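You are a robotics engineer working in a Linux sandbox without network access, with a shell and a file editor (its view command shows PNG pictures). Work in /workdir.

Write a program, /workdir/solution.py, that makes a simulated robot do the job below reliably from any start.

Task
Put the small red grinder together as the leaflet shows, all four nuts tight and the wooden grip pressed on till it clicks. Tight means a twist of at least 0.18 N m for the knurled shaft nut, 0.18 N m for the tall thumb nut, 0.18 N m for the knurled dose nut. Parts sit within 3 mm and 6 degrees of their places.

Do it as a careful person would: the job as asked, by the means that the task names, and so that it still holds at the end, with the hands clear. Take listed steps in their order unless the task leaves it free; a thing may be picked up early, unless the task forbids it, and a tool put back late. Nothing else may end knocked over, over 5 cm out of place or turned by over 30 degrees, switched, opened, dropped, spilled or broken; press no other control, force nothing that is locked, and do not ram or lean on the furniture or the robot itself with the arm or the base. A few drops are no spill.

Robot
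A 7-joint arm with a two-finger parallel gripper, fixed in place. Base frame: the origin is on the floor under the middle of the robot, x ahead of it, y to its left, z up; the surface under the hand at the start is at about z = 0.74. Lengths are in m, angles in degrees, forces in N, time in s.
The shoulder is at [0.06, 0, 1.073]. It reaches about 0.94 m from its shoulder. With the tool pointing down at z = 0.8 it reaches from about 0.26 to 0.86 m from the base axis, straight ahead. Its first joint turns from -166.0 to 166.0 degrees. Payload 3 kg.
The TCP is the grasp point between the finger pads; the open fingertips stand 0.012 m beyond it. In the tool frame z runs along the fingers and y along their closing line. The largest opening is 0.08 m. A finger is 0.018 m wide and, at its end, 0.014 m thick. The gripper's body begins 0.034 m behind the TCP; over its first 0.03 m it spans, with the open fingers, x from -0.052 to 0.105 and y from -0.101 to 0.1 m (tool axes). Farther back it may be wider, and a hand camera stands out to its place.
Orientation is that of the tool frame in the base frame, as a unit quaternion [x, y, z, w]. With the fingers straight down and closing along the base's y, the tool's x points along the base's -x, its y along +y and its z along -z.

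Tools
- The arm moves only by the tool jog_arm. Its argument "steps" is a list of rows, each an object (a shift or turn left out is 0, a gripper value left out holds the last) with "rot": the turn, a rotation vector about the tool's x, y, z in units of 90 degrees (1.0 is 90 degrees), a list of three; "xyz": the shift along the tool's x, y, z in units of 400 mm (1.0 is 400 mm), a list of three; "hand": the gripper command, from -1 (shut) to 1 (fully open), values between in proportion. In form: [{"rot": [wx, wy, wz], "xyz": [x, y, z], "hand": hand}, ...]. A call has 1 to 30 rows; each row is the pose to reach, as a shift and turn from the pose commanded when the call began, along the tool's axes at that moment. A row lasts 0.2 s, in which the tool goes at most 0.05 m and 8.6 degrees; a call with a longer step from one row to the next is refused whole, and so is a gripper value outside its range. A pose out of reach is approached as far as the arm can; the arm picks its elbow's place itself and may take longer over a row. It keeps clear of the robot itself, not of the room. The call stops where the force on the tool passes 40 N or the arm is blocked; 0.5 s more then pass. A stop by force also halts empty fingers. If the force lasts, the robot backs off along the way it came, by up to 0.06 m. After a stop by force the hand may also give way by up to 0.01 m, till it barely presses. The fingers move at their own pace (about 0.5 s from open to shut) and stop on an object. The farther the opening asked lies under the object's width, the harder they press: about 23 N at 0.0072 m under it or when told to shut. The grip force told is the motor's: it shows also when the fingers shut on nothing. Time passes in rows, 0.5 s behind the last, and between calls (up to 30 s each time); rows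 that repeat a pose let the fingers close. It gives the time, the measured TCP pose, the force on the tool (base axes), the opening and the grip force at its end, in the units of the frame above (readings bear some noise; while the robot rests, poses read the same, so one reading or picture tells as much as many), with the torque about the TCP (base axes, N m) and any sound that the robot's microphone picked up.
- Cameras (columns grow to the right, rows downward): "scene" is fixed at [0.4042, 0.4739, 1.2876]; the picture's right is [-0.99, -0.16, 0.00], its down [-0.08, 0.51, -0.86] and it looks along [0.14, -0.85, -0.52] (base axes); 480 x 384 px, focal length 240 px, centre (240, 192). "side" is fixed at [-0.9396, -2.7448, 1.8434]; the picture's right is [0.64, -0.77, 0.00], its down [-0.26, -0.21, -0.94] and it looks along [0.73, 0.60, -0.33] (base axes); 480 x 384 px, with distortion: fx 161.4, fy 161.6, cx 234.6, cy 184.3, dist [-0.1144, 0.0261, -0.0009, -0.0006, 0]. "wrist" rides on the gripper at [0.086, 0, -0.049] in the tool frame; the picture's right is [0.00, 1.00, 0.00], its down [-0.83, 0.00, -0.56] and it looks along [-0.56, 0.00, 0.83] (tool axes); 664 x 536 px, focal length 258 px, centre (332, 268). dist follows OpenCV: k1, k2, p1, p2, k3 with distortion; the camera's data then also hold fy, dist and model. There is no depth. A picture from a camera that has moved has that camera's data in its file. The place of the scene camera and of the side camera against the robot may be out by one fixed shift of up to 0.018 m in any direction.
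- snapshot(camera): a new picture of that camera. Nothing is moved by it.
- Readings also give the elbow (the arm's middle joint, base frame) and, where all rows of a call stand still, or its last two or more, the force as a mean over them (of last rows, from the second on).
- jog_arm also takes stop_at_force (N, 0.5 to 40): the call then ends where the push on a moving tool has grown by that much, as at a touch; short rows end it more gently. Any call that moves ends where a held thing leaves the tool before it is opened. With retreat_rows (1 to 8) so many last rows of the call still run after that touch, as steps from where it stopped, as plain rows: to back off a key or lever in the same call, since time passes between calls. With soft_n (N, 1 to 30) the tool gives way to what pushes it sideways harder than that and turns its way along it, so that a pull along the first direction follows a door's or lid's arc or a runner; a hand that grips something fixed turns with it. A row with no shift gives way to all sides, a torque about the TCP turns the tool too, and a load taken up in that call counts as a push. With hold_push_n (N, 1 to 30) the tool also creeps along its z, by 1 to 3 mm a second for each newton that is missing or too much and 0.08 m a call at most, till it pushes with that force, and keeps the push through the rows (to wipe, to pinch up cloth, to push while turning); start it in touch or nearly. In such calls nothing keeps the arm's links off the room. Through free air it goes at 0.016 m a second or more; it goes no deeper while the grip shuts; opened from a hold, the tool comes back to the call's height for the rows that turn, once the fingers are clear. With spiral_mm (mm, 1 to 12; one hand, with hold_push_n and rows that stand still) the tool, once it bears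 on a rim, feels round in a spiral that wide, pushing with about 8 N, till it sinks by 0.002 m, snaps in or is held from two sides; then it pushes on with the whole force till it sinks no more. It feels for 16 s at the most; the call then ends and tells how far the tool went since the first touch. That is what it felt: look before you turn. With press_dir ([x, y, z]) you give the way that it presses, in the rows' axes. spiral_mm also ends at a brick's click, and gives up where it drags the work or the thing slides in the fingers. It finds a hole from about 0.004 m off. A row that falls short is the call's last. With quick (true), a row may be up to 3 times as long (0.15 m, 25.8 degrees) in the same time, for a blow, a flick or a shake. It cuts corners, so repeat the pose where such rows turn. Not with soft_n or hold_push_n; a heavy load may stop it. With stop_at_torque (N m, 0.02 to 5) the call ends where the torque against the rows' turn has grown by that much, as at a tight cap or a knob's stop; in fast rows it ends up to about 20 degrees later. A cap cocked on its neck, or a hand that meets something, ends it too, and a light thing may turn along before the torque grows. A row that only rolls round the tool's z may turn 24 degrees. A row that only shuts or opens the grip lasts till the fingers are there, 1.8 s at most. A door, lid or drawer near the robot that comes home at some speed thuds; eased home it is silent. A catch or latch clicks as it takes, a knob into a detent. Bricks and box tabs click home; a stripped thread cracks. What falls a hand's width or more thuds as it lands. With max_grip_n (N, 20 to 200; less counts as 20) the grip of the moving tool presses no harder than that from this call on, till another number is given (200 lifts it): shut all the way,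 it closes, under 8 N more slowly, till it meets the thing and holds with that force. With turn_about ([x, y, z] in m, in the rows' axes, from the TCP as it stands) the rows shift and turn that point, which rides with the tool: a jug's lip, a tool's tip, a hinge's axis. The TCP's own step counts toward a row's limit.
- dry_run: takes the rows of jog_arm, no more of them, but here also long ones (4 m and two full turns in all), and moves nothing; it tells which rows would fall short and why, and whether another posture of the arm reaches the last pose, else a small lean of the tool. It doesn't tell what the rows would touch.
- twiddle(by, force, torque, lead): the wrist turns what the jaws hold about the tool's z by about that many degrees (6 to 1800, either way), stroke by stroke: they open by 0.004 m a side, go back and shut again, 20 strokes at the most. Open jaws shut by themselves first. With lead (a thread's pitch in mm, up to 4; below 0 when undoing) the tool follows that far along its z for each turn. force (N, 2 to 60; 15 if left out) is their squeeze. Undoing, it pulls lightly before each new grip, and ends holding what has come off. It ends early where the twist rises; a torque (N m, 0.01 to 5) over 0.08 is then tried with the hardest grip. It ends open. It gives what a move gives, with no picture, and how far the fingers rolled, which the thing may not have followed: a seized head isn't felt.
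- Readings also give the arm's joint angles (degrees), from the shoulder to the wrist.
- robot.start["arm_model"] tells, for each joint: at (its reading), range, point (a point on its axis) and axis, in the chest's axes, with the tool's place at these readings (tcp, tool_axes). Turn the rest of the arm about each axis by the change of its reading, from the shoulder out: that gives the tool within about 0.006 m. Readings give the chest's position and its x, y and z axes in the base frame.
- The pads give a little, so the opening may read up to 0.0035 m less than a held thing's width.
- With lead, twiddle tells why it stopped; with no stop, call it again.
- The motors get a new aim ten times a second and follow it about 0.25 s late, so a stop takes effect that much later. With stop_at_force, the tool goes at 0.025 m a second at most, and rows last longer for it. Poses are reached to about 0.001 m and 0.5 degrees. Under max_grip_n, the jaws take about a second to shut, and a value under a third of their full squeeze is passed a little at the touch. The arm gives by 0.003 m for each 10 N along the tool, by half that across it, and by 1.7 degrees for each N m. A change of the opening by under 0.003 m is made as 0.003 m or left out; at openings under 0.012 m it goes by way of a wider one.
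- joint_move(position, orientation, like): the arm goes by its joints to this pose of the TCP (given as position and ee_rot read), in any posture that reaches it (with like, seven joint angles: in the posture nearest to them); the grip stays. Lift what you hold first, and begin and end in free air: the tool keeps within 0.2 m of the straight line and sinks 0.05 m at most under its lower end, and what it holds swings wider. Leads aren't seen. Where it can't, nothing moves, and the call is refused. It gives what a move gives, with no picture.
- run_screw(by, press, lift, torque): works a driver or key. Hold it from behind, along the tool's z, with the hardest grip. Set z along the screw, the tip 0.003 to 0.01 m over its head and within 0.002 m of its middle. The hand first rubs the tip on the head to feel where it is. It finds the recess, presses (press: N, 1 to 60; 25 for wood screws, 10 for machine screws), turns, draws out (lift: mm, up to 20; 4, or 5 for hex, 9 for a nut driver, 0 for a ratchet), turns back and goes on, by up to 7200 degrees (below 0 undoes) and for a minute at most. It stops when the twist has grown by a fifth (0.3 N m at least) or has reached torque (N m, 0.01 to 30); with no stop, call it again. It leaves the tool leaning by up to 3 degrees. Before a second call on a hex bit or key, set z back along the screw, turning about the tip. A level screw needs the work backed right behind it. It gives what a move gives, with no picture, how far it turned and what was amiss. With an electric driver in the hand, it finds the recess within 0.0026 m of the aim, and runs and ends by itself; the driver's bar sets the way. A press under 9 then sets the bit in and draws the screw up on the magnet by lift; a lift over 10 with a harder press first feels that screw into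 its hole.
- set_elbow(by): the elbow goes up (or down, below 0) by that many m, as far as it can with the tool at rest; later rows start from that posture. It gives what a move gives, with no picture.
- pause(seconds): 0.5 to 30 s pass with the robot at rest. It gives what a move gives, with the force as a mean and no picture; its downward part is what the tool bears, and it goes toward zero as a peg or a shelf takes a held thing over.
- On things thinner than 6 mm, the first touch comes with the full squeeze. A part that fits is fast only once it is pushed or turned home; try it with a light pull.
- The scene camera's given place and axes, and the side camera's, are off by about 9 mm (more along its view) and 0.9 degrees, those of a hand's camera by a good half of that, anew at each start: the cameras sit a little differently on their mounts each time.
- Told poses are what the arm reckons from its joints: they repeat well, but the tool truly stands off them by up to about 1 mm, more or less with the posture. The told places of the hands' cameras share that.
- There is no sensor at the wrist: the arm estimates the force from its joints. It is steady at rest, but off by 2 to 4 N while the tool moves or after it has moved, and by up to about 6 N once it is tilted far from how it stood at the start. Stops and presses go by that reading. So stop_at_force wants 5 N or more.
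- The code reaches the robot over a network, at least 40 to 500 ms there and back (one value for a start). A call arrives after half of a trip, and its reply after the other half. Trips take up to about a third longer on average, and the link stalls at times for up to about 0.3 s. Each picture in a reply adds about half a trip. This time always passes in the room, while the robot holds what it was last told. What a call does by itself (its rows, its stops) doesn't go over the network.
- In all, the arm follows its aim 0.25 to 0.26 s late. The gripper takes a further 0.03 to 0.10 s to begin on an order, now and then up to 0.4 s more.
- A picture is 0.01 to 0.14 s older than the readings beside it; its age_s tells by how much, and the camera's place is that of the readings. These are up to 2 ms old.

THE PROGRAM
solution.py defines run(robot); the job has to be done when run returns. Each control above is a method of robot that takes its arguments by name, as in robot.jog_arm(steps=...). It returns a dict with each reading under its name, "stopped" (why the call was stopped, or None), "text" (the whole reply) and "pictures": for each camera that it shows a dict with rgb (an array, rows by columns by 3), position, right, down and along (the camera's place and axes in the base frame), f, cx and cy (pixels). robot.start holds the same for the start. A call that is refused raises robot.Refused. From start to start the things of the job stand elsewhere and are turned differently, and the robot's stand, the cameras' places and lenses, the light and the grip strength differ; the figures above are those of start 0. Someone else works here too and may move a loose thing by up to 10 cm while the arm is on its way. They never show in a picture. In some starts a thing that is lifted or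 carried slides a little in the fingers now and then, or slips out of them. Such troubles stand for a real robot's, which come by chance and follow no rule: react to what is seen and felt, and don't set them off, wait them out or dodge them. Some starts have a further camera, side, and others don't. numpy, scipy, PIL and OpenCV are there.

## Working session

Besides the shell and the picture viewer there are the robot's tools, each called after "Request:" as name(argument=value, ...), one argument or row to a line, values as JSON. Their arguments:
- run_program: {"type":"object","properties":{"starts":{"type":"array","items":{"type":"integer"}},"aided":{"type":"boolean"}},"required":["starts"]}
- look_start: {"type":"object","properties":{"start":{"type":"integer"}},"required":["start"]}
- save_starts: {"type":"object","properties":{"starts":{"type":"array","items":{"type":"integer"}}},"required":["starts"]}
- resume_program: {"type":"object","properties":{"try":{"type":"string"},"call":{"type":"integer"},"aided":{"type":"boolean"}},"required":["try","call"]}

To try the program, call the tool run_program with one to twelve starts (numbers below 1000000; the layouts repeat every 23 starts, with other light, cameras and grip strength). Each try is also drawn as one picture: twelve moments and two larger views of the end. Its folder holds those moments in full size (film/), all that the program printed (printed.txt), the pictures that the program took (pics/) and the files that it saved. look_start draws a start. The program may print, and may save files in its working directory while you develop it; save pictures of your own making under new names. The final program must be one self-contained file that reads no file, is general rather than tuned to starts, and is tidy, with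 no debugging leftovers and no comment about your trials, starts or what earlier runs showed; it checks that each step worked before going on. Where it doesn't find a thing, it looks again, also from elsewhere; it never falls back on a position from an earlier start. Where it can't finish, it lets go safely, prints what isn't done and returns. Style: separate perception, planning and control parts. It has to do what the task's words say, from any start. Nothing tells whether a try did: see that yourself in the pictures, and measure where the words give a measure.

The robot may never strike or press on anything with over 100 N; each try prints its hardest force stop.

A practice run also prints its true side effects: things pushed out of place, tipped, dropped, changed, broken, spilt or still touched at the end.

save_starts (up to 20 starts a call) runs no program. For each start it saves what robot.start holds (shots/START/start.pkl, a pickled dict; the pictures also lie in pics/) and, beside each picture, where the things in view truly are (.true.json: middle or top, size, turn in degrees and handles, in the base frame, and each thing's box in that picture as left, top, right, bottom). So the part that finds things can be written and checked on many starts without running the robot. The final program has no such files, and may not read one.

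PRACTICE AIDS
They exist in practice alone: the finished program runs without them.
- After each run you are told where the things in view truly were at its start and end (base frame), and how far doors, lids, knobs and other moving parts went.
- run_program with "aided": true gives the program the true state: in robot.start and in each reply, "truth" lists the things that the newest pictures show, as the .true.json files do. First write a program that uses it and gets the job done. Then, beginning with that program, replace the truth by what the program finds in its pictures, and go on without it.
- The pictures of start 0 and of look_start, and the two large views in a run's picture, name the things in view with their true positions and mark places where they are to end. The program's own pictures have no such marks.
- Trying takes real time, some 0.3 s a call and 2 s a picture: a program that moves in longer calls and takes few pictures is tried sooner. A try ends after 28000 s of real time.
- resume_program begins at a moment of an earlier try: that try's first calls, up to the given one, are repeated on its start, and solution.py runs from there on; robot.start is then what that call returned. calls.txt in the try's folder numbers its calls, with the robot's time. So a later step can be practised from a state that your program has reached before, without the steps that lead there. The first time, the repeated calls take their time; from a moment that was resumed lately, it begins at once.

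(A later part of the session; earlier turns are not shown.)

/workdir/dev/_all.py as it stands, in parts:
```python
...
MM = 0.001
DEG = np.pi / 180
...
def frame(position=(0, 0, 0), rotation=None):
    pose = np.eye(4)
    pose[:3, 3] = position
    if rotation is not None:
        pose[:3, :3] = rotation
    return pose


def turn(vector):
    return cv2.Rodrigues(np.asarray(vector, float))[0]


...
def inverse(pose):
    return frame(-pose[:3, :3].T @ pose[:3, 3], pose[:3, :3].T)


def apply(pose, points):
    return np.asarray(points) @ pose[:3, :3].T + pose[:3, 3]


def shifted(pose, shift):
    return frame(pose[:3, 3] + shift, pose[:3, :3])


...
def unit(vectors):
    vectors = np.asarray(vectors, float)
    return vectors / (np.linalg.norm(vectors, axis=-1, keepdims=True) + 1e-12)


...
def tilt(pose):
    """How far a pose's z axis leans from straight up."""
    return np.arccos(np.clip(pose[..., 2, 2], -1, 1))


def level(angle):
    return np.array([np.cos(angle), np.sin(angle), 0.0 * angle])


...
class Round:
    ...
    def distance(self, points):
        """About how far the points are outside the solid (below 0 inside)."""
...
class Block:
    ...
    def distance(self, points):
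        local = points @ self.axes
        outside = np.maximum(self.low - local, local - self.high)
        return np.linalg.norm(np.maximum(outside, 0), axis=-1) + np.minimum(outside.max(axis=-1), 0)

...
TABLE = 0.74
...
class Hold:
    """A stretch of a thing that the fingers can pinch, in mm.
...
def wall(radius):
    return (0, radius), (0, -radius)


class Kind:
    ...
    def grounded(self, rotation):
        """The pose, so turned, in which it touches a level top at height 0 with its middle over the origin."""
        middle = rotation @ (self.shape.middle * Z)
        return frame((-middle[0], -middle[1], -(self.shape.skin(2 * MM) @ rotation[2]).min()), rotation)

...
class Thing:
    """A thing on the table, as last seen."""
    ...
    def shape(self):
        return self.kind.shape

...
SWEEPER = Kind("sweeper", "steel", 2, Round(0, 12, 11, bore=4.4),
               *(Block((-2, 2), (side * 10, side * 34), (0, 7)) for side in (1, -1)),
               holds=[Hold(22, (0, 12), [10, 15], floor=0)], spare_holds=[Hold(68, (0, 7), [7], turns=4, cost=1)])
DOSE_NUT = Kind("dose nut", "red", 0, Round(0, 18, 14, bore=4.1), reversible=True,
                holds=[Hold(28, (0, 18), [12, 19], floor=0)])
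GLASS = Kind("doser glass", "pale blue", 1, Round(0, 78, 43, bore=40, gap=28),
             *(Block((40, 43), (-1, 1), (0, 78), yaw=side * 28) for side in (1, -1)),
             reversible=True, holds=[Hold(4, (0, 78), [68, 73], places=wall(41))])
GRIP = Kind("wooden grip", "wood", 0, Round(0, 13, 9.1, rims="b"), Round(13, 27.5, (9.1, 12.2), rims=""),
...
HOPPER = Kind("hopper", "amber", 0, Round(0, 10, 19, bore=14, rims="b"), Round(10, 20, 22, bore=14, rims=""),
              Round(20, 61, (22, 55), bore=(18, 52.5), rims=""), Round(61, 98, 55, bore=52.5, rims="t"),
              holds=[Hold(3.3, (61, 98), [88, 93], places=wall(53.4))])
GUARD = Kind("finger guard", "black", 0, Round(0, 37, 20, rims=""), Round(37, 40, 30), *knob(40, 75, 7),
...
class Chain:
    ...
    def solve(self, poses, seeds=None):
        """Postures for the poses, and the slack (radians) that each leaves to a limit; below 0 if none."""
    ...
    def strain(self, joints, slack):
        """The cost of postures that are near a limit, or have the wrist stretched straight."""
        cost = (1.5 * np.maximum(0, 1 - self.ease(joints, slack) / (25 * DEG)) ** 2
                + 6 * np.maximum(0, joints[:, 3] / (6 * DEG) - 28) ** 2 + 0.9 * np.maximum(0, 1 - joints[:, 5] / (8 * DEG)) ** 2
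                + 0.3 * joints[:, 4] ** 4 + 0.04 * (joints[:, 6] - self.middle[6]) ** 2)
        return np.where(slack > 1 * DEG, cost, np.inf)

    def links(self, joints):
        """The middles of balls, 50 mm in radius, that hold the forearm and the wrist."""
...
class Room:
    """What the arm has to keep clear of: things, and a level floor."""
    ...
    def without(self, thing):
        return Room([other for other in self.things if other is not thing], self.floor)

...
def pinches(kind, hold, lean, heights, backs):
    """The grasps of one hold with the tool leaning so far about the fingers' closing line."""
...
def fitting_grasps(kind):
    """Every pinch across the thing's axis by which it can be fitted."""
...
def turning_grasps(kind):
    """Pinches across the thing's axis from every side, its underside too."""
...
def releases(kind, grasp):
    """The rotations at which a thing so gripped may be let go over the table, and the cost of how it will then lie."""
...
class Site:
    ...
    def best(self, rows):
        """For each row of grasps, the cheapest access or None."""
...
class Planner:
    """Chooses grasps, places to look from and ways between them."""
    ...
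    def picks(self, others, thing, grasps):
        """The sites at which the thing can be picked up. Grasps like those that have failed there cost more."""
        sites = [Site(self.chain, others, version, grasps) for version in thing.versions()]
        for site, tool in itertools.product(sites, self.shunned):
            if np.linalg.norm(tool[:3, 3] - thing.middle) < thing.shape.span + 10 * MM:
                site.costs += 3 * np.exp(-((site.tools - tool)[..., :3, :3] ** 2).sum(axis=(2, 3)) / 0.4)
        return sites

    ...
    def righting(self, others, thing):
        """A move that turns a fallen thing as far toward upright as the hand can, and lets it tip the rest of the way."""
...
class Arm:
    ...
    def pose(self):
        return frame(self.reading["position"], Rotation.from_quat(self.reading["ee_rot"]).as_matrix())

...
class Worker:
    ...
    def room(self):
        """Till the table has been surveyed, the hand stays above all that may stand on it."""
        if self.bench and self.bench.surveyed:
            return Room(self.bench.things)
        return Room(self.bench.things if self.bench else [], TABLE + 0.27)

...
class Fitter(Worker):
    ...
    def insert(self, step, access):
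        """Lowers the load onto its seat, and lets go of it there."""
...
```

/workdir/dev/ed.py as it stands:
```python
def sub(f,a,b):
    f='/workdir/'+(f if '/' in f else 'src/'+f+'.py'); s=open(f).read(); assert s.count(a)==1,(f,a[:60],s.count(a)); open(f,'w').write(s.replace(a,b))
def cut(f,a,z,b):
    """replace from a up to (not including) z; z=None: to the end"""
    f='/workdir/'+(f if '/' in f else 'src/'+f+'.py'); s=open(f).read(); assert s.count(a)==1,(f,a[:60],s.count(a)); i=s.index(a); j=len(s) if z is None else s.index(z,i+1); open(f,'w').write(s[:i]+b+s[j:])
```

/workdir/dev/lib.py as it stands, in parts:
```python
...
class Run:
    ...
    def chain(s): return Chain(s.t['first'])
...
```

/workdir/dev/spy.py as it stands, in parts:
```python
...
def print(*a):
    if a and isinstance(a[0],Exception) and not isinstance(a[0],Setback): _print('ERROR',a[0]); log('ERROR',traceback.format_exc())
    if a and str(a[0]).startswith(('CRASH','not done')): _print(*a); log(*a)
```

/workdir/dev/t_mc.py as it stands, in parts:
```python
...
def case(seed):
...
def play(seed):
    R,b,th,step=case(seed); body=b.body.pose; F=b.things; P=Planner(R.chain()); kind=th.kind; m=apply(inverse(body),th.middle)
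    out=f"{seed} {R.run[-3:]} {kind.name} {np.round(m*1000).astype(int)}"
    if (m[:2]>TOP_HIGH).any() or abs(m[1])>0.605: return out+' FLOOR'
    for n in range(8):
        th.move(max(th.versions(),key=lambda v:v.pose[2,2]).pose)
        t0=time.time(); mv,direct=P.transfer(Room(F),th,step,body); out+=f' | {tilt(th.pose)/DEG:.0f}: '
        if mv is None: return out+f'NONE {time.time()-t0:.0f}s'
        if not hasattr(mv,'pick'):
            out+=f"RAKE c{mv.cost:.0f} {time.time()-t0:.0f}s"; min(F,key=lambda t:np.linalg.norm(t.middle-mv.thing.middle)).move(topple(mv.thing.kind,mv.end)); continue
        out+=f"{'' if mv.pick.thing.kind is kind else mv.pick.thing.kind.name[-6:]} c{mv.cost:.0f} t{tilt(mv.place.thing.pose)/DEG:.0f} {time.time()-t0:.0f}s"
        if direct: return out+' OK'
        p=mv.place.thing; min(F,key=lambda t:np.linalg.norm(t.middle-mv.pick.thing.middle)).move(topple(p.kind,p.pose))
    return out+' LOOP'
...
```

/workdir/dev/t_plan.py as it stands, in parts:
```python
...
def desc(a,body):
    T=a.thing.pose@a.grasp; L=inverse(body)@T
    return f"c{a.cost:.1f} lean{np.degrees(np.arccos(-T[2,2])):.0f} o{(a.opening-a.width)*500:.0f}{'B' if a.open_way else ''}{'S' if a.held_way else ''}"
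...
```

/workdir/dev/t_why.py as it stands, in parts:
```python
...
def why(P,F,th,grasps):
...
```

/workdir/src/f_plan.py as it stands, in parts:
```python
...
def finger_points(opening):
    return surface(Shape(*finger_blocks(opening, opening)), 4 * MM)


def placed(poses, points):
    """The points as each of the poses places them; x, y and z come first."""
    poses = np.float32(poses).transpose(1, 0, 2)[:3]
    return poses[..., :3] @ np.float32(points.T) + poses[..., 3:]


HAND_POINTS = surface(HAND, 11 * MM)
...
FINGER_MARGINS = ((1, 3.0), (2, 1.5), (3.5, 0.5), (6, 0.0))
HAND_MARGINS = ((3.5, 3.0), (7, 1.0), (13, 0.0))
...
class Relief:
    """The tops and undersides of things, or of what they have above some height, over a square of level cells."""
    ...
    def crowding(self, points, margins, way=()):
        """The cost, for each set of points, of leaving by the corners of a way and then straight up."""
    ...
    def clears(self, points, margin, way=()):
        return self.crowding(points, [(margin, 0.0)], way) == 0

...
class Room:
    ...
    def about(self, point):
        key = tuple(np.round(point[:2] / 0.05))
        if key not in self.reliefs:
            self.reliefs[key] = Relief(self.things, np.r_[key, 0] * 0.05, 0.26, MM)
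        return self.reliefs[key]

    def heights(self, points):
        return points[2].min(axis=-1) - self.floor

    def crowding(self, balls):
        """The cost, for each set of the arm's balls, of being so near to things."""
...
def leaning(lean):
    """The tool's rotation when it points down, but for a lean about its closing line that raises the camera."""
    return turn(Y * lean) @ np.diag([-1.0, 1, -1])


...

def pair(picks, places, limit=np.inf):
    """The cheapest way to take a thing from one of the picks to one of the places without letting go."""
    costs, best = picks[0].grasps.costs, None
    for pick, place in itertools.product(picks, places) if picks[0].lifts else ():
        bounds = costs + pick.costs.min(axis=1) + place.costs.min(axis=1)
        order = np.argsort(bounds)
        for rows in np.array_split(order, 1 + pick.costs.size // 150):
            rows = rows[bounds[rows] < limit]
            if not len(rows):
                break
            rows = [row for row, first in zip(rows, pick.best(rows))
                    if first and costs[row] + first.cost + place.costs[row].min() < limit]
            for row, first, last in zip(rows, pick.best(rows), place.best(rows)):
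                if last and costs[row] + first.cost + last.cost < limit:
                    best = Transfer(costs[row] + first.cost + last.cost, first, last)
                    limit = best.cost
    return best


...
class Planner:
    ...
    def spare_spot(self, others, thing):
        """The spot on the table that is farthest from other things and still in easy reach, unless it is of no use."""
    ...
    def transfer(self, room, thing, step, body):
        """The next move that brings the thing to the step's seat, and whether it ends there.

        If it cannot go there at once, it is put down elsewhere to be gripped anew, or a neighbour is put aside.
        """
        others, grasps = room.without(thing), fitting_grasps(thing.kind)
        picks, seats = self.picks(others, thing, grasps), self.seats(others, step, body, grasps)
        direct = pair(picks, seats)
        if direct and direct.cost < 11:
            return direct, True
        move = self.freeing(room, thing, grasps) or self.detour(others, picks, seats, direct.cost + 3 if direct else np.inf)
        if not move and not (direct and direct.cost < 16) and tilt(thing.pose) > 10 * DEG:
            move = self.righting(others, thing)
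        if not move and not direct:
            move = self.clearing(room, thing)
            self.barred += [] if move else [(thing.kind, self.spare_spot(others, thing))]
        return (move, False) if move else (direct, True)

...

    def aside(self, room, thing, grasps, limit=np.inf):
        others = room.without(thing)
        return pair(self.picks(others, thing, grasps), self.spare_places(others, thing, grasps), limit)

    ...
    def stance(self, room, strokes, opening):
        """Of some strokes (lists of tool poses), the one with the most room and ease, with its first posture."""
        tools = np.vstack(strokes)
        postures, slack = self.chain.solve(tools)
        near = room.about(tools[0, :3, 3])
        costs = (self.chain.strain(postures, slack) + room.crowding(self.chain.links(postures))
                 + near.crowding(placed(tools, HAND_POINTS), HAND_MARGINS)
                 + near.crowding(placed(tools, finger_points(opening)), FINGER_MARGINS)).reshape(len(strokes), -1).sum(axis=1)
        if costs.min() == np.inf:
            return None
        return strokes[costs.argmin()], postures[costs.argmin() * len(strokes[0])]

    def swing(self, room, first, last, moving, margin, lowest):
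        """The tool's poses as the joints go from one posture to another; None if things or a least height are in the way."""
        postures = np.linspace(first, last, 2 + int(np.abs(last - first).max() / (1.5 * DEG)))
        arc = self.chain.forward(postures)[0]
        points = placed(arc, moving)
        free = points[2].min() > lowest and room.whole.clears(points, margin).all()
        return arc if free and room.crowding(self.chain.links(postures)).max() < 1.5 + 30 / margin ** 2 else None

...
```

```bash
cd /workdir && cat src/a_geometry.py | sed -n 1,257p; sleep 300
```

```text
"""Assembles the small red grinder as its leaflet shows.

The file has four parts: geometry (frames, solids and the drawings of the kit), perception
(finding and measuring things with the wrist camera), planning (reach and clearance) and control
(moving the arm and fitting the parts).
"""
import copy
import functools
import itertools
from typing import NamedTuple

import cv2
import numpy as np
from scipy.spatial.transform import Rotation

MM = 0.001
DEG = np.pi / 180
X, Y, Z = np.eye(3)


# ======================================================================================
# Geometry
# ======================================================================================

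def frame(position=(0, 0, 0), rotation=None):
    pose = np.eye(4)
    pose[:3, 3] = position
    if rotation is not None:
        pose[:3, :3] = rotation
    return pose


def turn(vector):
    return cv2.Rodrigues(np.asarray(vector, float))[0]


def turn_vector(rotation):
    return Rotation.from_matrix(rotation[:3, :3]).as_rotvec()


def inverse(pose):
    return frame(-pose[:3, :3].T @ pose[:3, 3], pose[:3, :3].T)


def apply(pose, points):
    return np.asarray(points) @ pose[:3, :3].T + pose[:3, 3]


def shifted(pose, shift):
    return frame(pose[:3, 3] + shift, pose[:3, :3])


def nudged(pose, step):
    """The pose shifted by step[:3] and turned about its own origin by step[3:], in the parent's axes."""
    return frame(pose[:3, 3] + step[:3], turn(step[3:6]) @ pose[:3, :3])


def between(start, goal, shares):
    """Poses on the straight way from start (0) to goal (1)."""
    move = np.r_[goal[:3, 3] - start[:3, 3], turn_vector(goal @ inverse(start))]
    return np.array([nudged(start, share * move) for share in shares])


def apart(first, second):
    """The distance and the angle between two poses."""
    return np.linalg.norm(first[:3, 3] - second[:3, 3]), np.linalg.norm(turn_vector(inverse(first) @ second))


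def unit(vectors):
    vectors = np.asarray(vectors, float)
    return vectors / (np.linalg.norm(vectors, axis=-1, keepdims=True) + 1e-12)


def wrap(angle):
    return (angle + np.pi) % (2 * np.pi) - np.pi


def heading(vector):
    return float(np.arctan2(vector[1], vector[0]))


def tilt(pose):
    """How far a pose's z axis leans from straight up."""
    return np.arccos(np.clip(pose[..., 2, 2], -1, 1))


def level(angle):
    return np.array([np.cos(angle), np.sin(angle), 0.0 * angle])


def batches(count, size):
    """Slices that take so many items a few at a time, which spares memory."""
    return [slice(first, first + size) for first in range(0, count, size)]


def line_points(start, end, step):
    count = int(np.clip(np.linalg.norm(end - start) / step, 1, 40))
    share = (np.arange(count)[:, None] + 0.5) / count
    return start + share * (end - start), np.tile(unit(end - start), (count, 1))


class Round:
    """A cylinder, cone or tube along z, given in mm; radius and bore may be (bottom, top) pairs."""

    def __init__(self, z0, z1, radius, bore=0.0, at=(0, 0), gap=0.0, rims="bt"):
        self.z = np.array([z0, z1]) * MM
        self.radius = np.ones(2) * radius * MM
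        self.bore = np.ones(2) * bore * MM
        self.at = np.array([at[0], at[1], 0.0]) * MM
        self.gap = gap * DEG
        self.rims = rims

    def circle(self, radius, z, step):
        count = int(np.clip(2 * np.pi * radius / step, 10, 90))
        angle = self.gap + (np.arange(count) + 0.5) * 2 * (np.pi - self.gap) / count
        cos, sin = np.cos(angle), np.sin(angle)
        return self.at + np.c_[radius * cos, radius * sin, 0 * cos + z], np.c_[-sin, cos, 0 * cos]

    def outline(self, eye, step):
        """Points and directions of the edges that may show from the eye."""
        found = [self.circle(radii[end], self.z[end], step) for end in (0, 1) if "bt"[end] in self.rims
                 for radii in (self.radius, self.bore) if radii[end] > 0]
        eye = eye - self.at
        slope = (self.radius[1] - self.radius[0]) / (self.z[1] - self.z[0])
        cosine = (self.radius[0] + slope * (eye[2] - self.z[0])) / (np.hypot(eye[0], eye[1]) + 1e-9)
        if abs(cosine) < 0.95 and self.z[1] - self.z[0] > 2.5 * MM:
            for side in (-1, 1):
                angle = heading(eye) + side * np.arccos(cosine)
                if abs(wrap(angle)) >= self.gap:
                    ends = self.at + self.radius[:, None] * level(angle) + self.z[:, None] * Z
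                    found.append(line_points(ends[0], ends[1], step))
        return found

    def distance(self, points):
        """About how far the points are outside the solid (below 0 inside)."""
        local = points - self.at
        rho = np.hypot(local[..., 0], local[..., 1])
        share = np.clip((local[..., 2] - self.z[0]) / (self.z[1] - self.z[0]), 0, 1)
        across = rho - (self.radius[0] + share * (self.radius[1] - self.radius[0]))
        if self.bore.any():
            across = np.maximum(across, self.bore[0] + share * (self.bore[1] - self.bore[0]) - rho)
        if self.gap:
            across = np.maximum(across, rho * (self.gap - np.abs(np.arctan2(local[..., 1], local[..., 0]))))
        along = np.maximum(self.z[0] - local[..., 2], local[..., 2] - self.z[1])
        return np.where((across > 0) & (along > 0), np.hypot(across, along), np.maximum(across, along))

    def skin(self, step):
        """Points all over the surface."""
        corners = np.array([[self.bore[0], self.z[0]], [self.radius[0], self.z[0]],
                            [self.radius[1], self.z[1]], [self.bore[1], self.z[1]], [self.bore[0], self.z[0]]])
        rings = []
        for start, end in zip(corners, corners[1:]):
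            for radius, z in np.linspace(start, end, int(np.linalg.norm(end - start) / step) + 2)[:-1]:
                angle = np.linspace(self.gap, 2 * np.pi - self.gap, int(2 * np.pi * radius / step) + 2)
                rings.append(np.c_[radius * np.cos(angle), radius * np.sin(angle), 0 * angle + z])
        return self.at + np.vstack(rings)

    def hull(self):
        angle = np.linspace(0, 2 * np.pi, 24, endpoint=False)
        return self.at + np.vstack([np.c_[radius * np.cos(angle), radius * np.sin(angle), 0 * angle + z]
                                    for radius, z in zip(self.radius, self.z)])

    def bounds(self):
        reach = self.radius.max()
        return self.at + [-reach, -reach, self.z[0]], self.at + [reach, reach, self.z[1]]

    def hides(self, points, eye):
        enter, leave = box_crossing(points, eye, *self.bounds())
        hidden = np.zeros(len(points), bool)
        near = np.flatnonzero(enter < leave)
        if len(near):
            count = 40 if self.bore.any() else 12
            share = enter[near, None] + (leave - enter)[near, None] * np.linspace(0.02, 0.98, count)
            samples = points[near, None] + share[..., None] * (eye - points[near, None])
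            hidden[near] = (self.distance(samples) < -0.15 * MM).any(axis=1)
        return hidden


class Block:
    """A box given in mm by its x, y and z spans, then turned by pitch degrees about y and yaw about z."""

    def __init__(self, xs, ys, zs, yaw=0.0, pitch=0.0, edges="xyz"):
        self.edges = edges
        self.low, self.high = np.sort(np.array([xs, ys, zs], float) * MM).T
        self.axes = turn(Z * yaw * DEG) @ turn(Y * pitch * DEG)

    def outline(self, eye, step):
        found = []
        for axis in range(3):
            if "xyz"[axis] not in self.edges or self.high[axis] - self.low[axis] < 2.5 * MM:
                continue
            for first, second in itertools.product((self.low, self.high), repeat=2):
                start = self.low.copy()
                start[axis - 1], start[axis - 2] = first[axis - 1], second[axis - 2]
                end = start.copy()
                end[axis] = self.high[axis]
                found.append(line_points(self.axes @ start, self.axes @ end, step))
        return found

    def distance(self, points):
        local = points @ self.axes
        outside = np.maximum(self.low - local, local - self.high)
        return np.linalg.norm(np.maximum(outside, 0), axis=-1) + np.minimum(outside.max(axis=-1), 0)

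    def skin(self, step):
        ticks = [np.linspace(low, high, int((high - low) / step) + 2) for low, high in zip(self.low, self.high)]
        faces = [np.meshgrid(*(tick[[0, -1]] if index == axis else tick for index, tick in enumerate(ticks)))
                 for axis in range(3)]
        return np.vstack([np.stack(face, axis=-1).reshape(-1, 3) for face in faces]) @ self.axes.T

    def hull(self):
        return np.array(list(itertools.product(*zip(self.low, self.high)))) @ self.axes.T

    def bounds(self):
        return self.hull().min(axis=0), self.hull().max(axis=0)

    def hides(self, points, eye):
        enter, leave = box_crossing(points @ self.axes, eye @ self.axes,
                                    self.low + 0.15 * MM, self.high - 0.15 * MM)
        return enter < leave


def box_crossing(points, eye, low, high):
    """Where the lines from the points (0) to the eye (1) enter and leave a box."""
    way = eye - points + 1e-12
    first, second = (low - points) / way, (high - points) / way
    return np.maximum(np.minimum(first, second).max(axis=1), 0), np.minimum(np.maximum(first, second).min(axis=1), 1)


class Shape:
    """A thing made of solids."""

    def __init__(self, *solids):
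        self.solids = solids
        lows, highs = zip(*(solid.bounds() for solid in solids))
        self.low, self.high = np.min(lows, axis=0), np.max(highs, axis=0)
        self.middle = (self.low + self.high) / 2
        self.span = float(np.linalg.norm(self.high - self.low)) / 2

    def hides(self, points, eye):
        hidden = np.zeros(len(points), bool)
        near = np.flatnonzero(np.less(*box_crossing(points, eye, self.low, self.high)))
        for solid in self.solids if len(near) else ():
            hidden[near] |= solid.hides(points[near], eye)
        return hidden

    def outline(self, eye, step):
        points, ways = map(np.vstack, zip(*(edge for solid in self.solids for edge in solid.outline(eye, step))))
        seen = ~self.hides(points, eye)
        return points[seen], ways[seen]

    @functools.lru_cache(maxsize=None)
    def skin(self, step):
        return np.vstack([solid.skin(step) for solid in self.solids])

    def distance(self, points):
        return np.min([solid.distance(points) for solid in self.solids], axis=0)
```

```bash
cd /workdir && sleep 570; cat v/mc0.txt v/mc1.txt | wc -l
```

```text
255
```

```bash
cd /workdir && sleep 400; cat v/mc0.txt v/mc1.txt | wc -l;  grep -hv "OK\|FLOOR" v/mc0.txt v/mc1.txt | sort -k3,4 | sed 's/  */ /g'; grep -hc FLOOR v/mc?.txt
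```

```text
300
139 148 dose plate [-192 84 7] | 0: NONE 14s
154 145 doser glass [-141 -131 43] | 90: NONE 28s
175 156 doser glass [-67 323 39] | 90: NONE 3s
180 143 doser glass [ 22 236 43] | 90: NONE 7s
186 138 doser glass [-24 158 43] | 90: NONE 7s
231 142 doser glass [ 115 -118 43] | 90: NONE 10s
232 153 doser glass [ 39 167 43] | 90: NONE 10s
251 140 doser glass [-139 -39 43] | 90: NONE 6s
252 158 doser glass [ 63 289 43] | 90: NONE 8s
87 151 doser glass [-464 29 43] | 90: NONE 24s
89 158 doser glass [ 40 271 39] | 90: NONE 2s
247 145 finger guard [ -1 -120 26] | 125: NONE 9s
256 148 hopper [-165 -313 41] | 59: NONE 2s
15 160 hopper [-522 -193 41] | 59: NONE 2s
23 138 hopper [-57 147 41] | 59: NONE 10s
144 145 large lid [-175 40 15] | 0: NONE 48s
21 145 large lid [-171 75 15] | 0: NONE 47s
76 150 large lid [-33 118 15] | 180: NONE 0s
105 145 small lid [111 309 15] | 180: NONE 1s
152 154 spring [ 55 -88 6] | 90: NONE 61s
156 175 spring [ 140 -100 6] | 90: NONE 46s
291 139 spring [ 79 -86 6] | 90: NONE 64s
111 152 spring [-153 5 6] | 90: NONE 31s
182 157 spring [196 -84 6] | 90: NONE 89s
36 147 spring [212 -46 6] | 90: NONE 59s
161 175 sweeper [ 8 142 6] | 180: ll lid c0 t0 15s | 180: c50 t78 10s | 90: NONE 3s
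73 158 sweeper [-152 15 6] | 0: NONE 8s
243 159 sweeper [105 285 11] | 90: c1 t90 2s | 90: c0 t90 2s | 90: c0 t90 1s | 90: c0 t90 2s | 90: c0 t90 1s | 90: c0 t90 2s | 90: c0 t90 2s | 90: c0 t90 2s LOOP
68 152 sweeper [242 69 6] | 180: c44 t78 18s | 90: c0 t90 2s | 90: c0 t90 2s | 90: c0 t90 2s | 90: c0 t90 1s | 90: c0 t90 1s | 90: c0 t90 1s | 90: c0 t90 1s LOOP
179 175 thumb nut [-81 -91 12] | 78: NONE 23s
194 160 thumb nut [ 27 -97 12] | 78: NONE 30s
223 146 thumb nut [ 11 -104 12] | 78: NONE 36s
275 142 thumb nut [ 92 104 12] | 78: NONE 58s
31 150 thumb nut [ 22 -101 12] | 78: NONE 33s
64 190 thumb nut [-31 -96 12] | 78: NONE 31s
145 190 wooden grip [120 107 11] | 84: NONE 37s
93 175 wooden grip [-139 124 11] | 84: NONE 19s
8
7
```

```bash
cd /workdir && grep -h "glass.*| 90" v/mc?.txt | grep OK; cat > dev/t.py <<'E'
from t_mc import *
from t_why import why
for seed in (180,252,89):
    R,b,th,step=case(seed); P=Planner(R.chain()); print(seed,th.pose[:3,2],th.pose[:3,0],th.middle)
    for g in (fitting_grasps(GLASS),turning_grasps(GLASS)): why(P,b.things,th,g)
    others=Room(b.things).without(th); g=turning_grasps(GLASS)
    for site in P.picks(others,th,g):
        rows=np.flatnonzero(np.isfinite(site.costs.min(1))); A=[a for a in site.best(rows) if a]; print(len(A),[desc(a,b.body.pose) for a in A[:8]])
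E
python3 dev/t.py
```

```text
39 175 dose nut [215 291  14] | 90:  glass c0 t0 2s | 90:  c6 t0 1s OK
45 160 doser glass [ 71 247  43] | 90:  c10 t0 1s OK
59 157 doser glass [  98 -211   43] | 90:  c8 t0 3s | 0:  c1 t0 2s OK
63 152 doser glass [ 84 244  43] | 90:  c9 t0 3s | 0:  c1 t0 2s OK
69 139 doser glass [ 55 268  43] | 90:  c8 t0 3s | 0:  c1 t0 1s OK
138 153 doser glass [283   1  43] | 90:  c10 t0 3s | 0:  c1 t0 2s OK
150 190 burr carrier [ 87 105   8] | 180: r star c1 t0 17s | 180:  c76 t120 21s | 180:  c33 t84 7s | 90:  glass c0 t0 4s | 90:  c10 t18 7s | 0:  c2 t0 0s OK
160 139 doser glass [  28 -132   43] | 90:  c8 t0 0s OK
222 147 doser star [-181 -141   10] | 180:  c70 t96 34s | 180:  c43 t78 27s | 90:  glass c0 t0 2s | 90:  c8 t0 7s | 0:  c4 t0 2s OK
180 [-0.945 -0.327  0.001] [ 0.098 -0.281  0.955] [0.579 0.273 0.783]
n 18 floor 18 +own 18 +hand 5 | +fingers 18 | both 5 arm 0 lifts 9
n 0 floor 0 +own 0 +hand 0 | +fingers 0 | both 0 arm 0 lifts 9
n 455 floor 455 +own 14 +hand 6 | +fingers 14 | both 6 arm 0 lifts 9
n 455 floor 455 +own 14 +hand 6 | +fingers 14 | both 6 arm 0 lifts 9
0 []
0 []
252 [ 0.344 -0.939  0.   ] [-0.409 -0.15   0.9  ] [ 0.712 -0.319  0.783]
n 0 floor 0 +own 0 +hand 0 | +fingers 0 | both 0 arm 0 lifts 13
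n 16 floor 16 +own 16 +hand 1 | +fingers 16 | both 1 arm 1 lifts 13
n 386 floor 386 +own 16 +hand 1 | +fingers 16 | both 1 arm 1 lifts 13
n 386 floor 386 +own 16 +hand 1 | +fingers 16 | both 1 arm 1 lifts 13
0 []
0 []
89 [-0.121 -0.993  0.002] [-0.007 -0.001 -1.   ] [ 0.734 -0.302  0.779]
n 0 floor 0 +own 0 +hand 0 | +fingers 0 | both 0 arm 0 lifts 12
n 8 floor 8 +own 8 +hand 1 | +fingers 8 | both 1 arm 0 lifts 12
n 20 floor 20 +own 8 +hand 1 | +fingers 8 | both 1 arm 0 lifts 12
n 20 floor 20 +own 8 +hand 1 | +fingers 8 | both 1 arm 0 lifts 12
0 []
0 []
```

```bash
cd /workdir && cp -r src dev/src_ctx13 && cat dev/ed.py && python3 - <<'E'
import sys; sys.path.insert(0,'dev')
from ed import *
sub('b_kit','''              holds=[Hold(3.3, (61, 98), [88, 93], places=wall(53.4))])''','''              holds=[Hold(3.3, (61, 98), [88, 93], places=wall(53.4))], spare_holds=[Hold(44, (10, 20), [9, 5])])''')
sub('b_kit','''               holds=[Hold(22, (0, 12), [10, 15], floor=0)], spare_holds=[Hold(68, (0, 7), [7], turns=4, cost=1)])''','''               holds=[Hold(22, (0, 12), [10, 15], floor=0)],
               spare_holds=[Hold(68, (0, 7), [7], turns=4, cost=1), Hold(22, (7, 12), [16.3], turns=12, cost=3)])''')
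sub('f_plan','''def pair(picks''','''class Nudge(NamedTuple):
    """A stroke of the tool by which a fingertip shoves a thing to the end pose."""
    thing: Thing
    end: np.ndarray
    stroke: np.ndarray
    joints: np.ndarray
    opening: float


def shoves(thing, shift, opening):
    """Strokes (poses of the tool) that begin with a fingertip just behind a thing and take it along by the shift."""
    way, centre, starts = unit(shift), apply(thing.pose, thing.kind.centre), []
    rear = (apply(thing.pose, thing.shape.skin(2 * MM)) @ way).min() - 3 * MM
    for side, yaw, lean in itertools.product((1, -1) if opening else (0,), range(0, 360, 15), (-31, -24, -12, 0, 15, 30, 42)):
        rotation, finger = turn(Z * yaw * DEG) @ leaning(lean * DEG), finger_points(opening)
        finger = finger[side * finger[:, 1] >= 0] @ rotation.T
        tip = finger[finger[:, 2] < finger[:, 2].min() + np.clip(centre[2] - thing.low[2], 5 * MM, 12 * MM)]
        beside = finger[finger[:, 2] < finger[:, 2].min() + thing.high[2] - thing.low[2]]
        place = (centre - tip.mean(axis=0)) * [1, 1, 0]
        place += (rear - ((beside + place) @ way).max()) * way + (thing.low[2] - finger[:, 2].min()) * Z
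        starts += [frame(place + gap * Z, rotation) for gap in (2 * MM, 4.5 * MM, 8 * MM) if gap < centre[2] - thing.low[2]]
    starts = np.array(starts)
    own = Relief([thing], thing.middle, thing.shape.span + 20 * MM, MM)
    starts = starts[own.clears(placed(starts, finger_points(opening)), 2) & own.clears(placed(starts, HAND_POINTS), 6)]
    return np.array([frame(share * shift) for share in np.linspace(0, 1, 5)]) @ starts[:, None]


def pair(picks''')
cut('f_plan','''        tools = np.vstack(strokes)
        postures, slack = self.chain.solve(tools)''','''    def swing(self''','''        strokes, costs = np.array(strokes), np.zeros(len(strokes))
        for (points, margins), stage in itertools.product(((finger_points(opening), FINGER_MARGINS), (HAND_POINTS, HAND_MARGINS)),
                                                          range(strokes.shape[1])):
            if not len(strokes):
                return None
            moved = placed(strokes[:, stage], points)
            costs += room.about(strokes[0, 0, :3, 3]).crowding(moved, margins)
            free = np.isfinite(costs) & (room.heights(moved) > margins[0][0] * MM)
            strokes, costs = strokes[free], costs[free]
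        for stage in range(strokes.shape[1])[::-1] if len(strokes) else ():
            postures, slack = self.chain.solve(strokes[:, stage])
            costs += self.chain.strain(postures, slack) + room.crowding(self.chain.links(postures))
        return (strokes[costs.argmin()], postures[costs.argmin()]) if np.isfinite(costs).any() else None

''')
sub('f_plan','''    def aside(self, room''','''    def nudging(self, others, thing):
        """A shove along the table toward the open, for a thing that cannot be pinched where it lies."""
        spot, skin = self.spare_spot(others, thing), apply(thing.pose, thing.shape.skin(thing.shape.span / 8)) + MM * Z
        shifts = np.array([[length * MM * level(angle * DEG) for length in range(0, 91, 6)] for angle in range(0, 360, 15)])
        gaps = others.gaps(skin + shifts[..., None, :]).min(axis=-1)
        free = np.logical_and.accumulate(gaps > min(gaps[0, 0] - MM, 0), axis=1)
        ends = thing.middle + shifts
        fixed = Room(other for other in others.things if not other.loose)
        merits = (np.minimum(gaps, 25 * MM) + np.minimum(fixed.gaps(ends * [1, 1, 0] + (TABLE + 0.14) * Z), 0.12)
                  - 0.5 * np.linalg.norm(ends - spot, axis=-1))
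        gains = np.where(free, merits - merits[0, 0], 0)[:, 3::4].ravel()
        for index, opening in itertools.product(np.argsort(-gains)[:np.sum(gains > 6 * MM)], (0, 80 * MM)):
            shift = shifts[:, 3::4].reshape(-1, 3)[index]
            stance = self.stance(others, shoves(thing, shift, opening), opening)
            if stance:
                return Nudge(thing, shifted(thing.pose, shift), *stance, opening)
        return None

    def aside(self, room''')
sub('f_plan','''    def heights(self, points):''','''    def gaps(self, points):
        """How far each point is from the nearest thing."""
        return np.min([thing.shape.distance(apply(inverse(thing.pose), points)) for thing in self.things], axis=0)

    def heights(self, points):''')
sub('f_plan','''            self.barred += [] if move else [(thing.kind, self.spare_spot(others, thing))]
''','''        if not move and not direct:
            move = self.nudging(others, thing)
            self.barred.append((thing.kind, self.spare_spot(others, thing)))
''')
E
sed -i 's/RAKE c{mv.cost:.0f}/RAKE o{mv.opening*1000:.0f} l{np.degrees(np.arccos(-mv.stroke[0,2,2])):.0f} to{np.round(apply(inverse(body)@mv.end,kind.shape.middle)[:2]*1000).astype(int)}/' dev/t_mc.py
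sed -n '/def stance/,/def swing/p' src/f_plan.py
export OMP_NUM_THREADS=1 OPENBLAS_NUM_THREADS=1; S=($(grep -hv "OK\|FLOOR" v/mc0.txt v/mc1.txt | cut -d' ' -f1)); echo ${S[@]} > v/bad.txt; (timeout 3000 python3 dev/t_mc.py ${S[@]:0:18} > v/md0.txt 2>&1 &) ; sleep 3; (timeout 3000 python3 dev/t_mc.py ${S[@]:18} > v/md1.txt 2>&1 &); sleep 400; cat v/md?.txt | sed 's/  */ /g'
```

```text
def sub(f,a,b):
    f='/workdir/'+(f if '/' in f else 'src/'+f+'.py'); s=open(f).read(); assert s.count(a)==1,(f,a[:60],s.count(a)); open(f,'w').write(s.replace(a,b))
def cut(f,a,z,b):
    """replace from a up to (not including) z; z=None: to the end"""
    f='/workdir/'+(f if '/' in f else 'src/'+f+'.py'); s=open(f).read(); assert s.count(a)==1,(f,a[:60],s.count(a)); i=s.index(a); j=len(s) if z is None else s.index(z,i+1); open(f,'w').write(s[:i]+b+s[j:])
    def stance(self, room, strokes, opening):
        """Of some strokes (lists of tool poses), the one with the most room and ease, with its first posture."""
        strokes, costs = np.array(strokes), np.zeros(len(strokes))
        for (points, margins), stage in itertools.product(((finger_points(opening), FINGER_MARGINS), (HAND_POINTS, HAND_MARGINS)),
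                                                          range(strokes.shape[1])):
            if not len(strokes):
                return None
            moved = placed(strokes[:, stage], points)
            costs += room.about(strokes[0, 0, :3, 3]).crowding(moved, margins)
            free = np.isfinite(costs) & (room.heights(moved) > margins[0][0] * MM)
            strokes, costs = strokes[free], costs[free]
        for stage in range(strokes.shape[1])[::-1] if len(strokes) else ():
            postures, slack = self.chain.solve(strokes[:, stage])
            costs += self.chain.strain(postures, slack) + room.crowding(self.chain.links(postures))
        return (strokes[costs.argmin()], postures[costs.argmin()]) if np.isfinite(costs).any() else None

    def swing(self, room, first, last, moving, margin, lowest):
15 160 hopper [-522 -193 41] | 59: NONE 20s
21 145 large lid [-171 75 15] | 0: NONE 47s
23 138 hopper [-57 147 41] | 59: c30 t24 26s | 60: c3 t0 3s OK
31 150 thumb nut [ 22 -101 12] | 78: NONE 35s
36 147 spring [212 -46 6] | 90: RAKE o0 l12 to[ 212 -112] 58s | 90: c2 t90 42s | 90: c9 t0 3s OK
64 190 thumb nut [-31 -96 12] | 78: RAKE o80 l30 to[-49 -96] 36s | 78: NONE 34s
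68 152 sweeper [242 69 6] | 180: c44 t78 21s | 90: c0 t90 2s | 90: c0 t90 2s | 90: c0 t90 1s | 90: c0 t90 1s | 90: c0 t90 1s | 90: c0 t90 1s | 90: c0 t90 2s LOOP
73 158 sweeper [-152 15 6] | 0: NONE 19s
76 150 large lid [-33 118 15] | 180: RAKE o0 l31 to[ 45 163] 6s | 180: RAKE o80 l31 to[108 227] 7s | 180: RAKE o0 l12 to[132 314] 3s | 180: RAKE o0 l0 to[108 401] 2s | 180: RAKE o0 l0 to[108 311] 3s | 180: RAKE o0 l0 to[ 30 265] 4s | 180: RAKE o0 l0 to[-15 187] 4s | 180: RAKE o80 l31 to[ 9 274] 5s LOOP
154 145 doser glass [-141 -131 43] | 90: NONE 35s
156 175 spring [ 140 -100 6] | 90: RAKE o80 l12 to[ 227 -123] 52s | 90: c3 t90 40s | 90: c9 t0 3s OK
161 175 sweeper [ 8 142 6] | 180: ll lid c0 t0 18s | 180: c50 t78 9s | 90: RAKE o0 l0 to[ 196 -430] 5s | 90: c5 t90 1s | 90: c0 t90 1s | 90: c0 t90 1s | 90: c0 t90 1s | 90: c0 t90 1s LOOP
175 156 doser glass [-67 323 39] | 90: RAKE o0 l15 to[ 20 347] 8s | 90: RAKE o0 l30 to[107 323] 5s | 90: RAKE o0 l42 to[ 29 368] 5s | 90: RAKE o0 l42 to[ 93 305] 5s | 90: RAKE o0 l30 to[ 48 383] 6s | 90: RAKE o0 l42 to[ 93 305] 7s | 90: RAKE o0 l15 to[171 260] 8s | 90: c11 t0 0s OK
179 175 thumb nut [-81 -91 12] | 78: RAKE o80 l42 to[-99 -91] 33s | 78: c8 t78 9s | 78: c4 t0 1s OK
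180 143 doser glass [ 22 236 43] | 90: RAKE o0 l15 to[-23 314] 10s | 90: RAKE o0 l15 to[ 63 337] 12s | 90: RAKE o0 l30 to[ 64 247] 12s | 90: RAKE o0 l42 to[ 75 207] 11s | 90: c25 t0 2s | 0: c1 t0 1s OK
```

```bash
cd /workdir && sleep 560; cat v/md?.txt | sed 's/  */ /g' | grep -v "^\(15\|21\|23\|31\|36\|64\|68\|73\|76\|154\|156\|161\|175\|179\|180\) " | cut -c1-260
```

```text
87 151 doser glass [-464 29 43] | 90: NONE 41s
89 158 doser glass [ 40 271 39] | 90: RAKE o80 l15 to[ 57 208] 11s | 90: NONE 7s
93 175 wooden grip [-139 124 11] | 84: RAKE o80 l42 to[-135 107] 38s | 84: NONE 23s
105 145 small lid [111 309 15] | 180: RAKE o0 l0 to[135 396] 4s | 180: RAKE o0 l0 to[ 57 351] 4s | 180: RAKE o0 l0 to[ 33 438] 4s | 180: RAKE o0 l0 to[111 393] 3s | 180: RAKE o0 l15 to[ 24 416] 3s | 180: RAKE o0 l0 to[ 24 326] 4s | 180: RAKE o0 l0 to[ 48 239] 
111 152 spring [-153 5 6] | 90: NONE 50s
139 148 dose plate [-192 84 7] | 0: NONE 25s
144 145 large lid [-175 40 15] | 0: NONE 56s
145 190 wooden grip [120 107 11] | 84: RAKE o0 l42 to[103 112] 42s | 84: s tray c0 t0 29s | 84: c16 t84 14s | 84: c6 t0 1s OK
152 154 spring [ 55 -88 6] | 90: NONE 81s
182 157 spring [196 -84 6] | 90: RAKE o80 l0 to[283 -60] 90s | 90: c4 t90 48s | 90: c8 t0 4s OK
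186 138 doser glass [-24 158 43] | 90: RAKE o0 l30 to[ 54 203] 15s | 90: RAKE o0 l15 to[ 41 190] 11s | 90: RAKE o80 l42 to[ 54 203] 22s | 90: NONE 12s
194 160 thumb nut [ 27 -97 12] | 78: NONE 34s
223 146 thumb nut [ 11 -104 12] | 78: RAKE o80 l24 to[ -76 -127] 41s | 78: c2 t90 12s | 78: c4 t0 1s OK
231 142 doser glass [ 115 -118 43] | 90: RAKE o0 l42 to[ 75 -129] 16s | 90: NONE 20s
232 153 doser glass [ 39 167 43] | 90: NONE 17s
243 159 sweeper [105 285 11] | 90: c1 t90 1s | 90: c0 t90 2s | 90: c0 t90 1s | 90: c0 t90 1s | 90: c0 t90 1s | 90: c0 t90 1s | 90: c0 t90 1s | 90: c0 t90 1s LOOP
247 145 finger guard [ -1 -120 26] | 125: RAKE o0 l24 to[ 86 -143] 11s | 125: c34 t42 18s | 75: c8 t0 4s OK
251 140 doser glass [-139 -39 43] | 90: NONE 16s
252 158 doser glass [ 63 289 43] | 90: RAKE o0 l30 to[ 63 199] 21s | 90: NONE 9s
256 148 hopper [-165 -313 41] | 59: c30 t24 13s | 60: c3 t0 2s OK
275 142 thumb nut [ 92 104 12] | 78: RAKE o80 l24 to[76 95] 61s | 78: NONE 56s
291 139 spring [ 79 -86 6] | 90: NONE 73s
```

```bash
cd /workdir && cat > dev/t.py <<'E'
from t_mc import *
R=Run('029_start153'); P=Planner(R.chain()); 
for g in (fitting_grasps(GLASS),turning_grasps(GLASS)): print(sorted(set(np.round(np.degrees(np.arccos(-g.poses[:,0,2,2])),1).tolist())))
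g=turning_grasps(GLASS)
for spin in (0,90,180):
  for r in (0.45,0.55,0.65,0.75,0.85):
    out=f'spin {spin} r {r}: '
    for ang in (0,20,40,60,90):
        th=Thing(GLASS,frame((0.06+r,0,TABLE),turn(Z*ang*DEG))@GLASS.grounded(turn(Y*90*DEG)@turn(Z*spin*DEG)),True)
        sites=P.picks(Room([]),th,g); m=pair(sites,sites)
        out+=(desc(m.pick,np.eye(4)) if m else 'none').ljust(22)
    print(out,flush=True)
E
python3 dev/t.py
```

```text
[0.0, 5.0, 10.0, 15.0, 20.0, 25.0]
[0.0, 6.0, 12.0, 18.0, 24.0, 72.0, 78.0, 84.0, 90.0, 96.0, 102.0, 108.0, 156.0, 162.0, 168.0, 174.0, 180.0]
spin 0 r 0.45: c7.3 lean73 o7B       c7.3 lean73 o7B       c7.3 lean73 o7B       c7.3 lean73 o7B       c7.5 lean73 o7B       
spin 0 r 0.55: none                  c19.9 lean72 o7B      c11.7 lean73 o7B      c7.3 lean73 o7B       c7.5 lean73 o7B       
spin 0 r 0.65: none                  none                  c11.4 lean73 o7B      c8.6 lean73 o7B       c7.5 lean73 o7B       
spin 0 r 0.75: none                  none                  c10.1 lean72 o7B      c8.1 lean72 o7B       c7.5 lean72 o7B       
spin 0 r 0.85: none                  none                  c8.4 lean72 o7B       c7.9 lean73 o7B       none                  
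spin 90 r 0.45: c6.9 lean72 o7B       c6.9 lean72 o7B       c6.9 lean72 o7B       c6.9 lean72 o7B       c7.2 lean72 o7B       
spin 90 r 0.55: none                  c18.2 lean72 o7B      c11.6 lean72 o7B      c6.9 lean72 o7B       c7.2 lean72 o7B       
spin 90 r 0.65: none                  none                  c11.0 lean72 o7B      c8.2 lean72 o7B       c7.1 lean72 o7B       
spin 90 r 0.75: none                  none                  c9.5 lean72 o7B       c7.7 lean72 o7B       none                  
spin 90 r 0.85: none                  none                  c8.0 lean72 o7B       none                  none                  
spin 180 r 0.45: c6.9 lean72 o7B       c6.9 lean72 o7B       c6.9 lean72 o7B       c6.9 lean72 o7B       c7.1 lean72 o7B       
spin 180 r 0.55: none                  c18.2 lean72 o7B      c11.4 lean73 o7B      c6.9 lean72 o7B       c7.1 lean72 o7B       
spin 180 r 0.65: none                  none                  c11.0 lean72 o7B      c8.2 lean72 o7B       c7.1 lean72 o7B       
spin 180 r 0.75: none                  none                  c9.5 lean72 o7B       c7.7 lean72 o7B       c7.0 lean72 o7B       
spin 180 r 0.85: none                  none                  c8.0 lean72 o7B       c7.5 lean72 o7B       none                  
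```

```bash
cd /workdir && python3 - <<'E'
import sys; sys.path.insert(0,'dev')
from ed import *
sub('b_kit','''             reversible=True, holds=[Hold(4, (0, 78), [68, 73], places=wall(41))])''','''             reversible=True, holds=[Hold(4, (0, 78), [68, 73], places=wall(41))],
             spare_holds=[Hold(5.5, (0, 78), [70, 74], places=wall(40.4))])''')
E
cat >> dev/t.py <<'E'
for k in (HOPPER,SWEEPER):
  g=turning_grasps(k)
  for w in np.unique(g.widths): print(k.name,w,sorted(set(np.round(np.degrees(np.arccos(-g.poses[g.widths==w,0,2,2]))).astype(int).tolist())))
print([len(list(pinches(SWEEPER,SWEEPER.spare_holds[1],l*DEG,[(0,16.3*MM)],(0,4*MM)))) for l in (0,30,60,72,84,90,96)])
E
python3 dev/t.py
```

```text
[0.0, 5.0, 10.0, 15.0, 20.0, 25.0]
[0.0, 6.0, 12.0, 18.0, 24.0, 30.0, 36.0, 42.0, 48.0, 54.0, 60.0, 66.0, 72.0, 78.0, 84.0, 90.0, 96.0, 102.0, 108.0, 114.0, 120.0, 126.0, 132.0, 138.0, 144.0, 150.0, 156.0, 162.0, 168.0, 174.0, 180.0]
spin 0 r 0.45: c3.0 lean42 o7B       c3.0 lean42 o7B       c3.0 lean42 o7B       c3.0 lean42 o7B       c3.1 lean43 o7B       
spin 0 r 0.55: c3.0 lean42 o7B       c3.0 lean42 o7B       c3.0 lean42 o7B       c3.0 lean42 o7B       c3.1 lean42 o7B       
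spin 0 r 0.65: c18.8 lean55 o7B      c6.3 lean50 o7B       c3.1 lean43 o7B       c3.0 lean42 o7B       c3.0 lean42 o7B       
spin 0 r 0.75: c10.5 lean55 o7B      c4.5 lean46 o7B       c3.1 lean42 o7B       c3.1 lean42 o7B       c3.0 lean42 o7B       
spin 0 r 0.85: c4.8 lean55 o7B       c3.0 lean42 o7B       c3.0 lean42 o7B       c3.1 lean42 o7B       none                  
spin 90 r 0.45: c3.0 lean42 o7B       c3.0 lean42 o7B       c3.0 lean42 o7B       c3.0 lean42 o7B       c3.1 lean43 o7B       
spin 90 r 0.55: c3.0 lean42 o7B       c3.0 lean42 o7B       c3.0 lean42 o7B       c3.0 lean42 o7B       c3.1 lean42 o7B       
spin 90 r 0.65: c10.6 lean55 o7B      c6.2 lean50 o7B       c3.4 lean42 o7B       c3.1 lean43 o7B       c3.0 lean42 o7B       
spin 90 r 0.75: c8.9 lean61 o7B       c4.6 lean50 o7B       c3.1 lean42 o7B       c3.1 lean42 o7B       c3.2 lean43 o7B       
spin 90 r 0.85: c4.7 lean55 o7B       c3.0 lean42 o7B       c3.0 lean42 o7B       c3.5 lean46 o7B       c7.1 lean61 o7B       
spin 180 r 0.45: c2.5 lean36 o7B       c2.5 lean36 o7B       c2.5 lean36 o7B       c2.5 lean36 o7B       c2.6 lean36 o7B       
spin 180 r 0.55: c2.5 lean36 o7B       c2.5 lean36 o7B       c2.4 lean36 o7B       c2.5 lean36 o7B       c2.5 lean36 o7B       
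spin 180 r 0.65: c10.6 lean55 o7B      c3.6 lean41 o7B       c2.4 lean36 o7B       c2.4 lean36 o7B       c2.5 lean36 o7B       
spin 180 r 0.75: c6.6 lean41 o7B       c2.6 lean37 o7B       c2.5 lean36 o7B       c2.5 lean36 o7B       c2.5 lean36 o7B       
spin 180 r 0.85: c2.7 lean37 o7B       c2.4 lean36 o7B       c2.5 lean36 o7B       c2.5 lean36 o7B       c2.9 lean41 o7B       
hopper 0.0033 [0, 6, 12, 18, 24, 30, 150, 156, 162, 168, 174, 180]
hopper 0.044 [42, 48, 54, 60, 66, 72, 78, 84, 90, 96, 102, 108, 114, 120, 126, 132, 138, 144, 150, 156, 162, 168, 174, 180]
sweeper 0.022 [0, 6, 12, 18, 24, 30, 36, 42, 48, 54, 60, 66, 72, 78, 84, 90, 96, 102, 108, 114, 120, 126, 132, 138, 144, 150, 156, 162, 168, 174, 180]
sweeper 0.068 [0, 6, 12, 18, 24, 30, 36, 42, 48, 54, 60, 66, 72, 78, 84, 90, 96, 102, 108, 114, 120, 126, 132, 138, 144, 150, 156, 162, 168, 174, 180]
[6, 5, 10, 8, 7, 8, 3]
```

```bash
cd /workdir && python3 - <<'E'
import sys; sys.path.insert(0,'dev')
from ed import *
sub('b_kit','''Hold(22, (7, 12), [16.3], turns=12, cost=3)''','''Hold(22, (7, 12), [16.8], cost=3)''')
sub('b_kit','''places=wall(53.4))], spare_holds=[Hold(44, (10, 20), [9, 5])])''','''places=wall(53.4))],
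              spare_holds=[Hold(4.5, (80, 98), [93], places=wall(52.9), cost=0.5), Hold(44, (10, 20), [9, 5], cost=2)])''')
E
cat > dev/t.py <<'E'
from t_mc import *
from t_why import why
for seed in (243,):
    R,b,th,step=case(seed); P=Planner(R.chain()); print(seed,th.pose[:3,:3].T,th.middle)
    g=turning_grasps(th.kind); why(P,b.things,th,g)
    others=Room(b.things).without(th)
    for site in P.picks(others,th,g):
        rows=np.flatnonzero(np.isfinite(site.costs.min(1))); A=[a for a in site.best(rows) if a]; A.sort(key=lambda a:a.cost); print(len(A))
        for a in A[:12]: print(desc(a,b.body.pose),a.width,a.grasp[:3,3]*1000,a.grasp[:3,2],min(c for _,c in releases(th.kind,a.grasp)))
    m=P.righting(others,th); print(m and (m.cost,tilt(m.place.thing.pose)/DEG))
E
python3 dev/t.py
```

```text
243 [[-0.215 -0.11  -0.97 ]
 [ 0.865  0.439 -0.241]
 [ 0.453 -0.892  0.001]] [0.626 0.11  0.751]
n 152 floor 2 +own 2 +hand 2 | +fingers 2 | both 2 arm 2 lifts 13
2
c3.0 lean19 o3B 0.022 [-6.797 -2.474 17.851] [ 0.894  0.325 -0.309] 3.0000002134434123
c3.0 lean19 o3B 0.022 [-6.797 -2.474 17.851] [ 0.894  0.325 -0.309] 3.557390192714974e-07
(np.float64(17.690436898268203), np.float64(24.000000000000004))
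```

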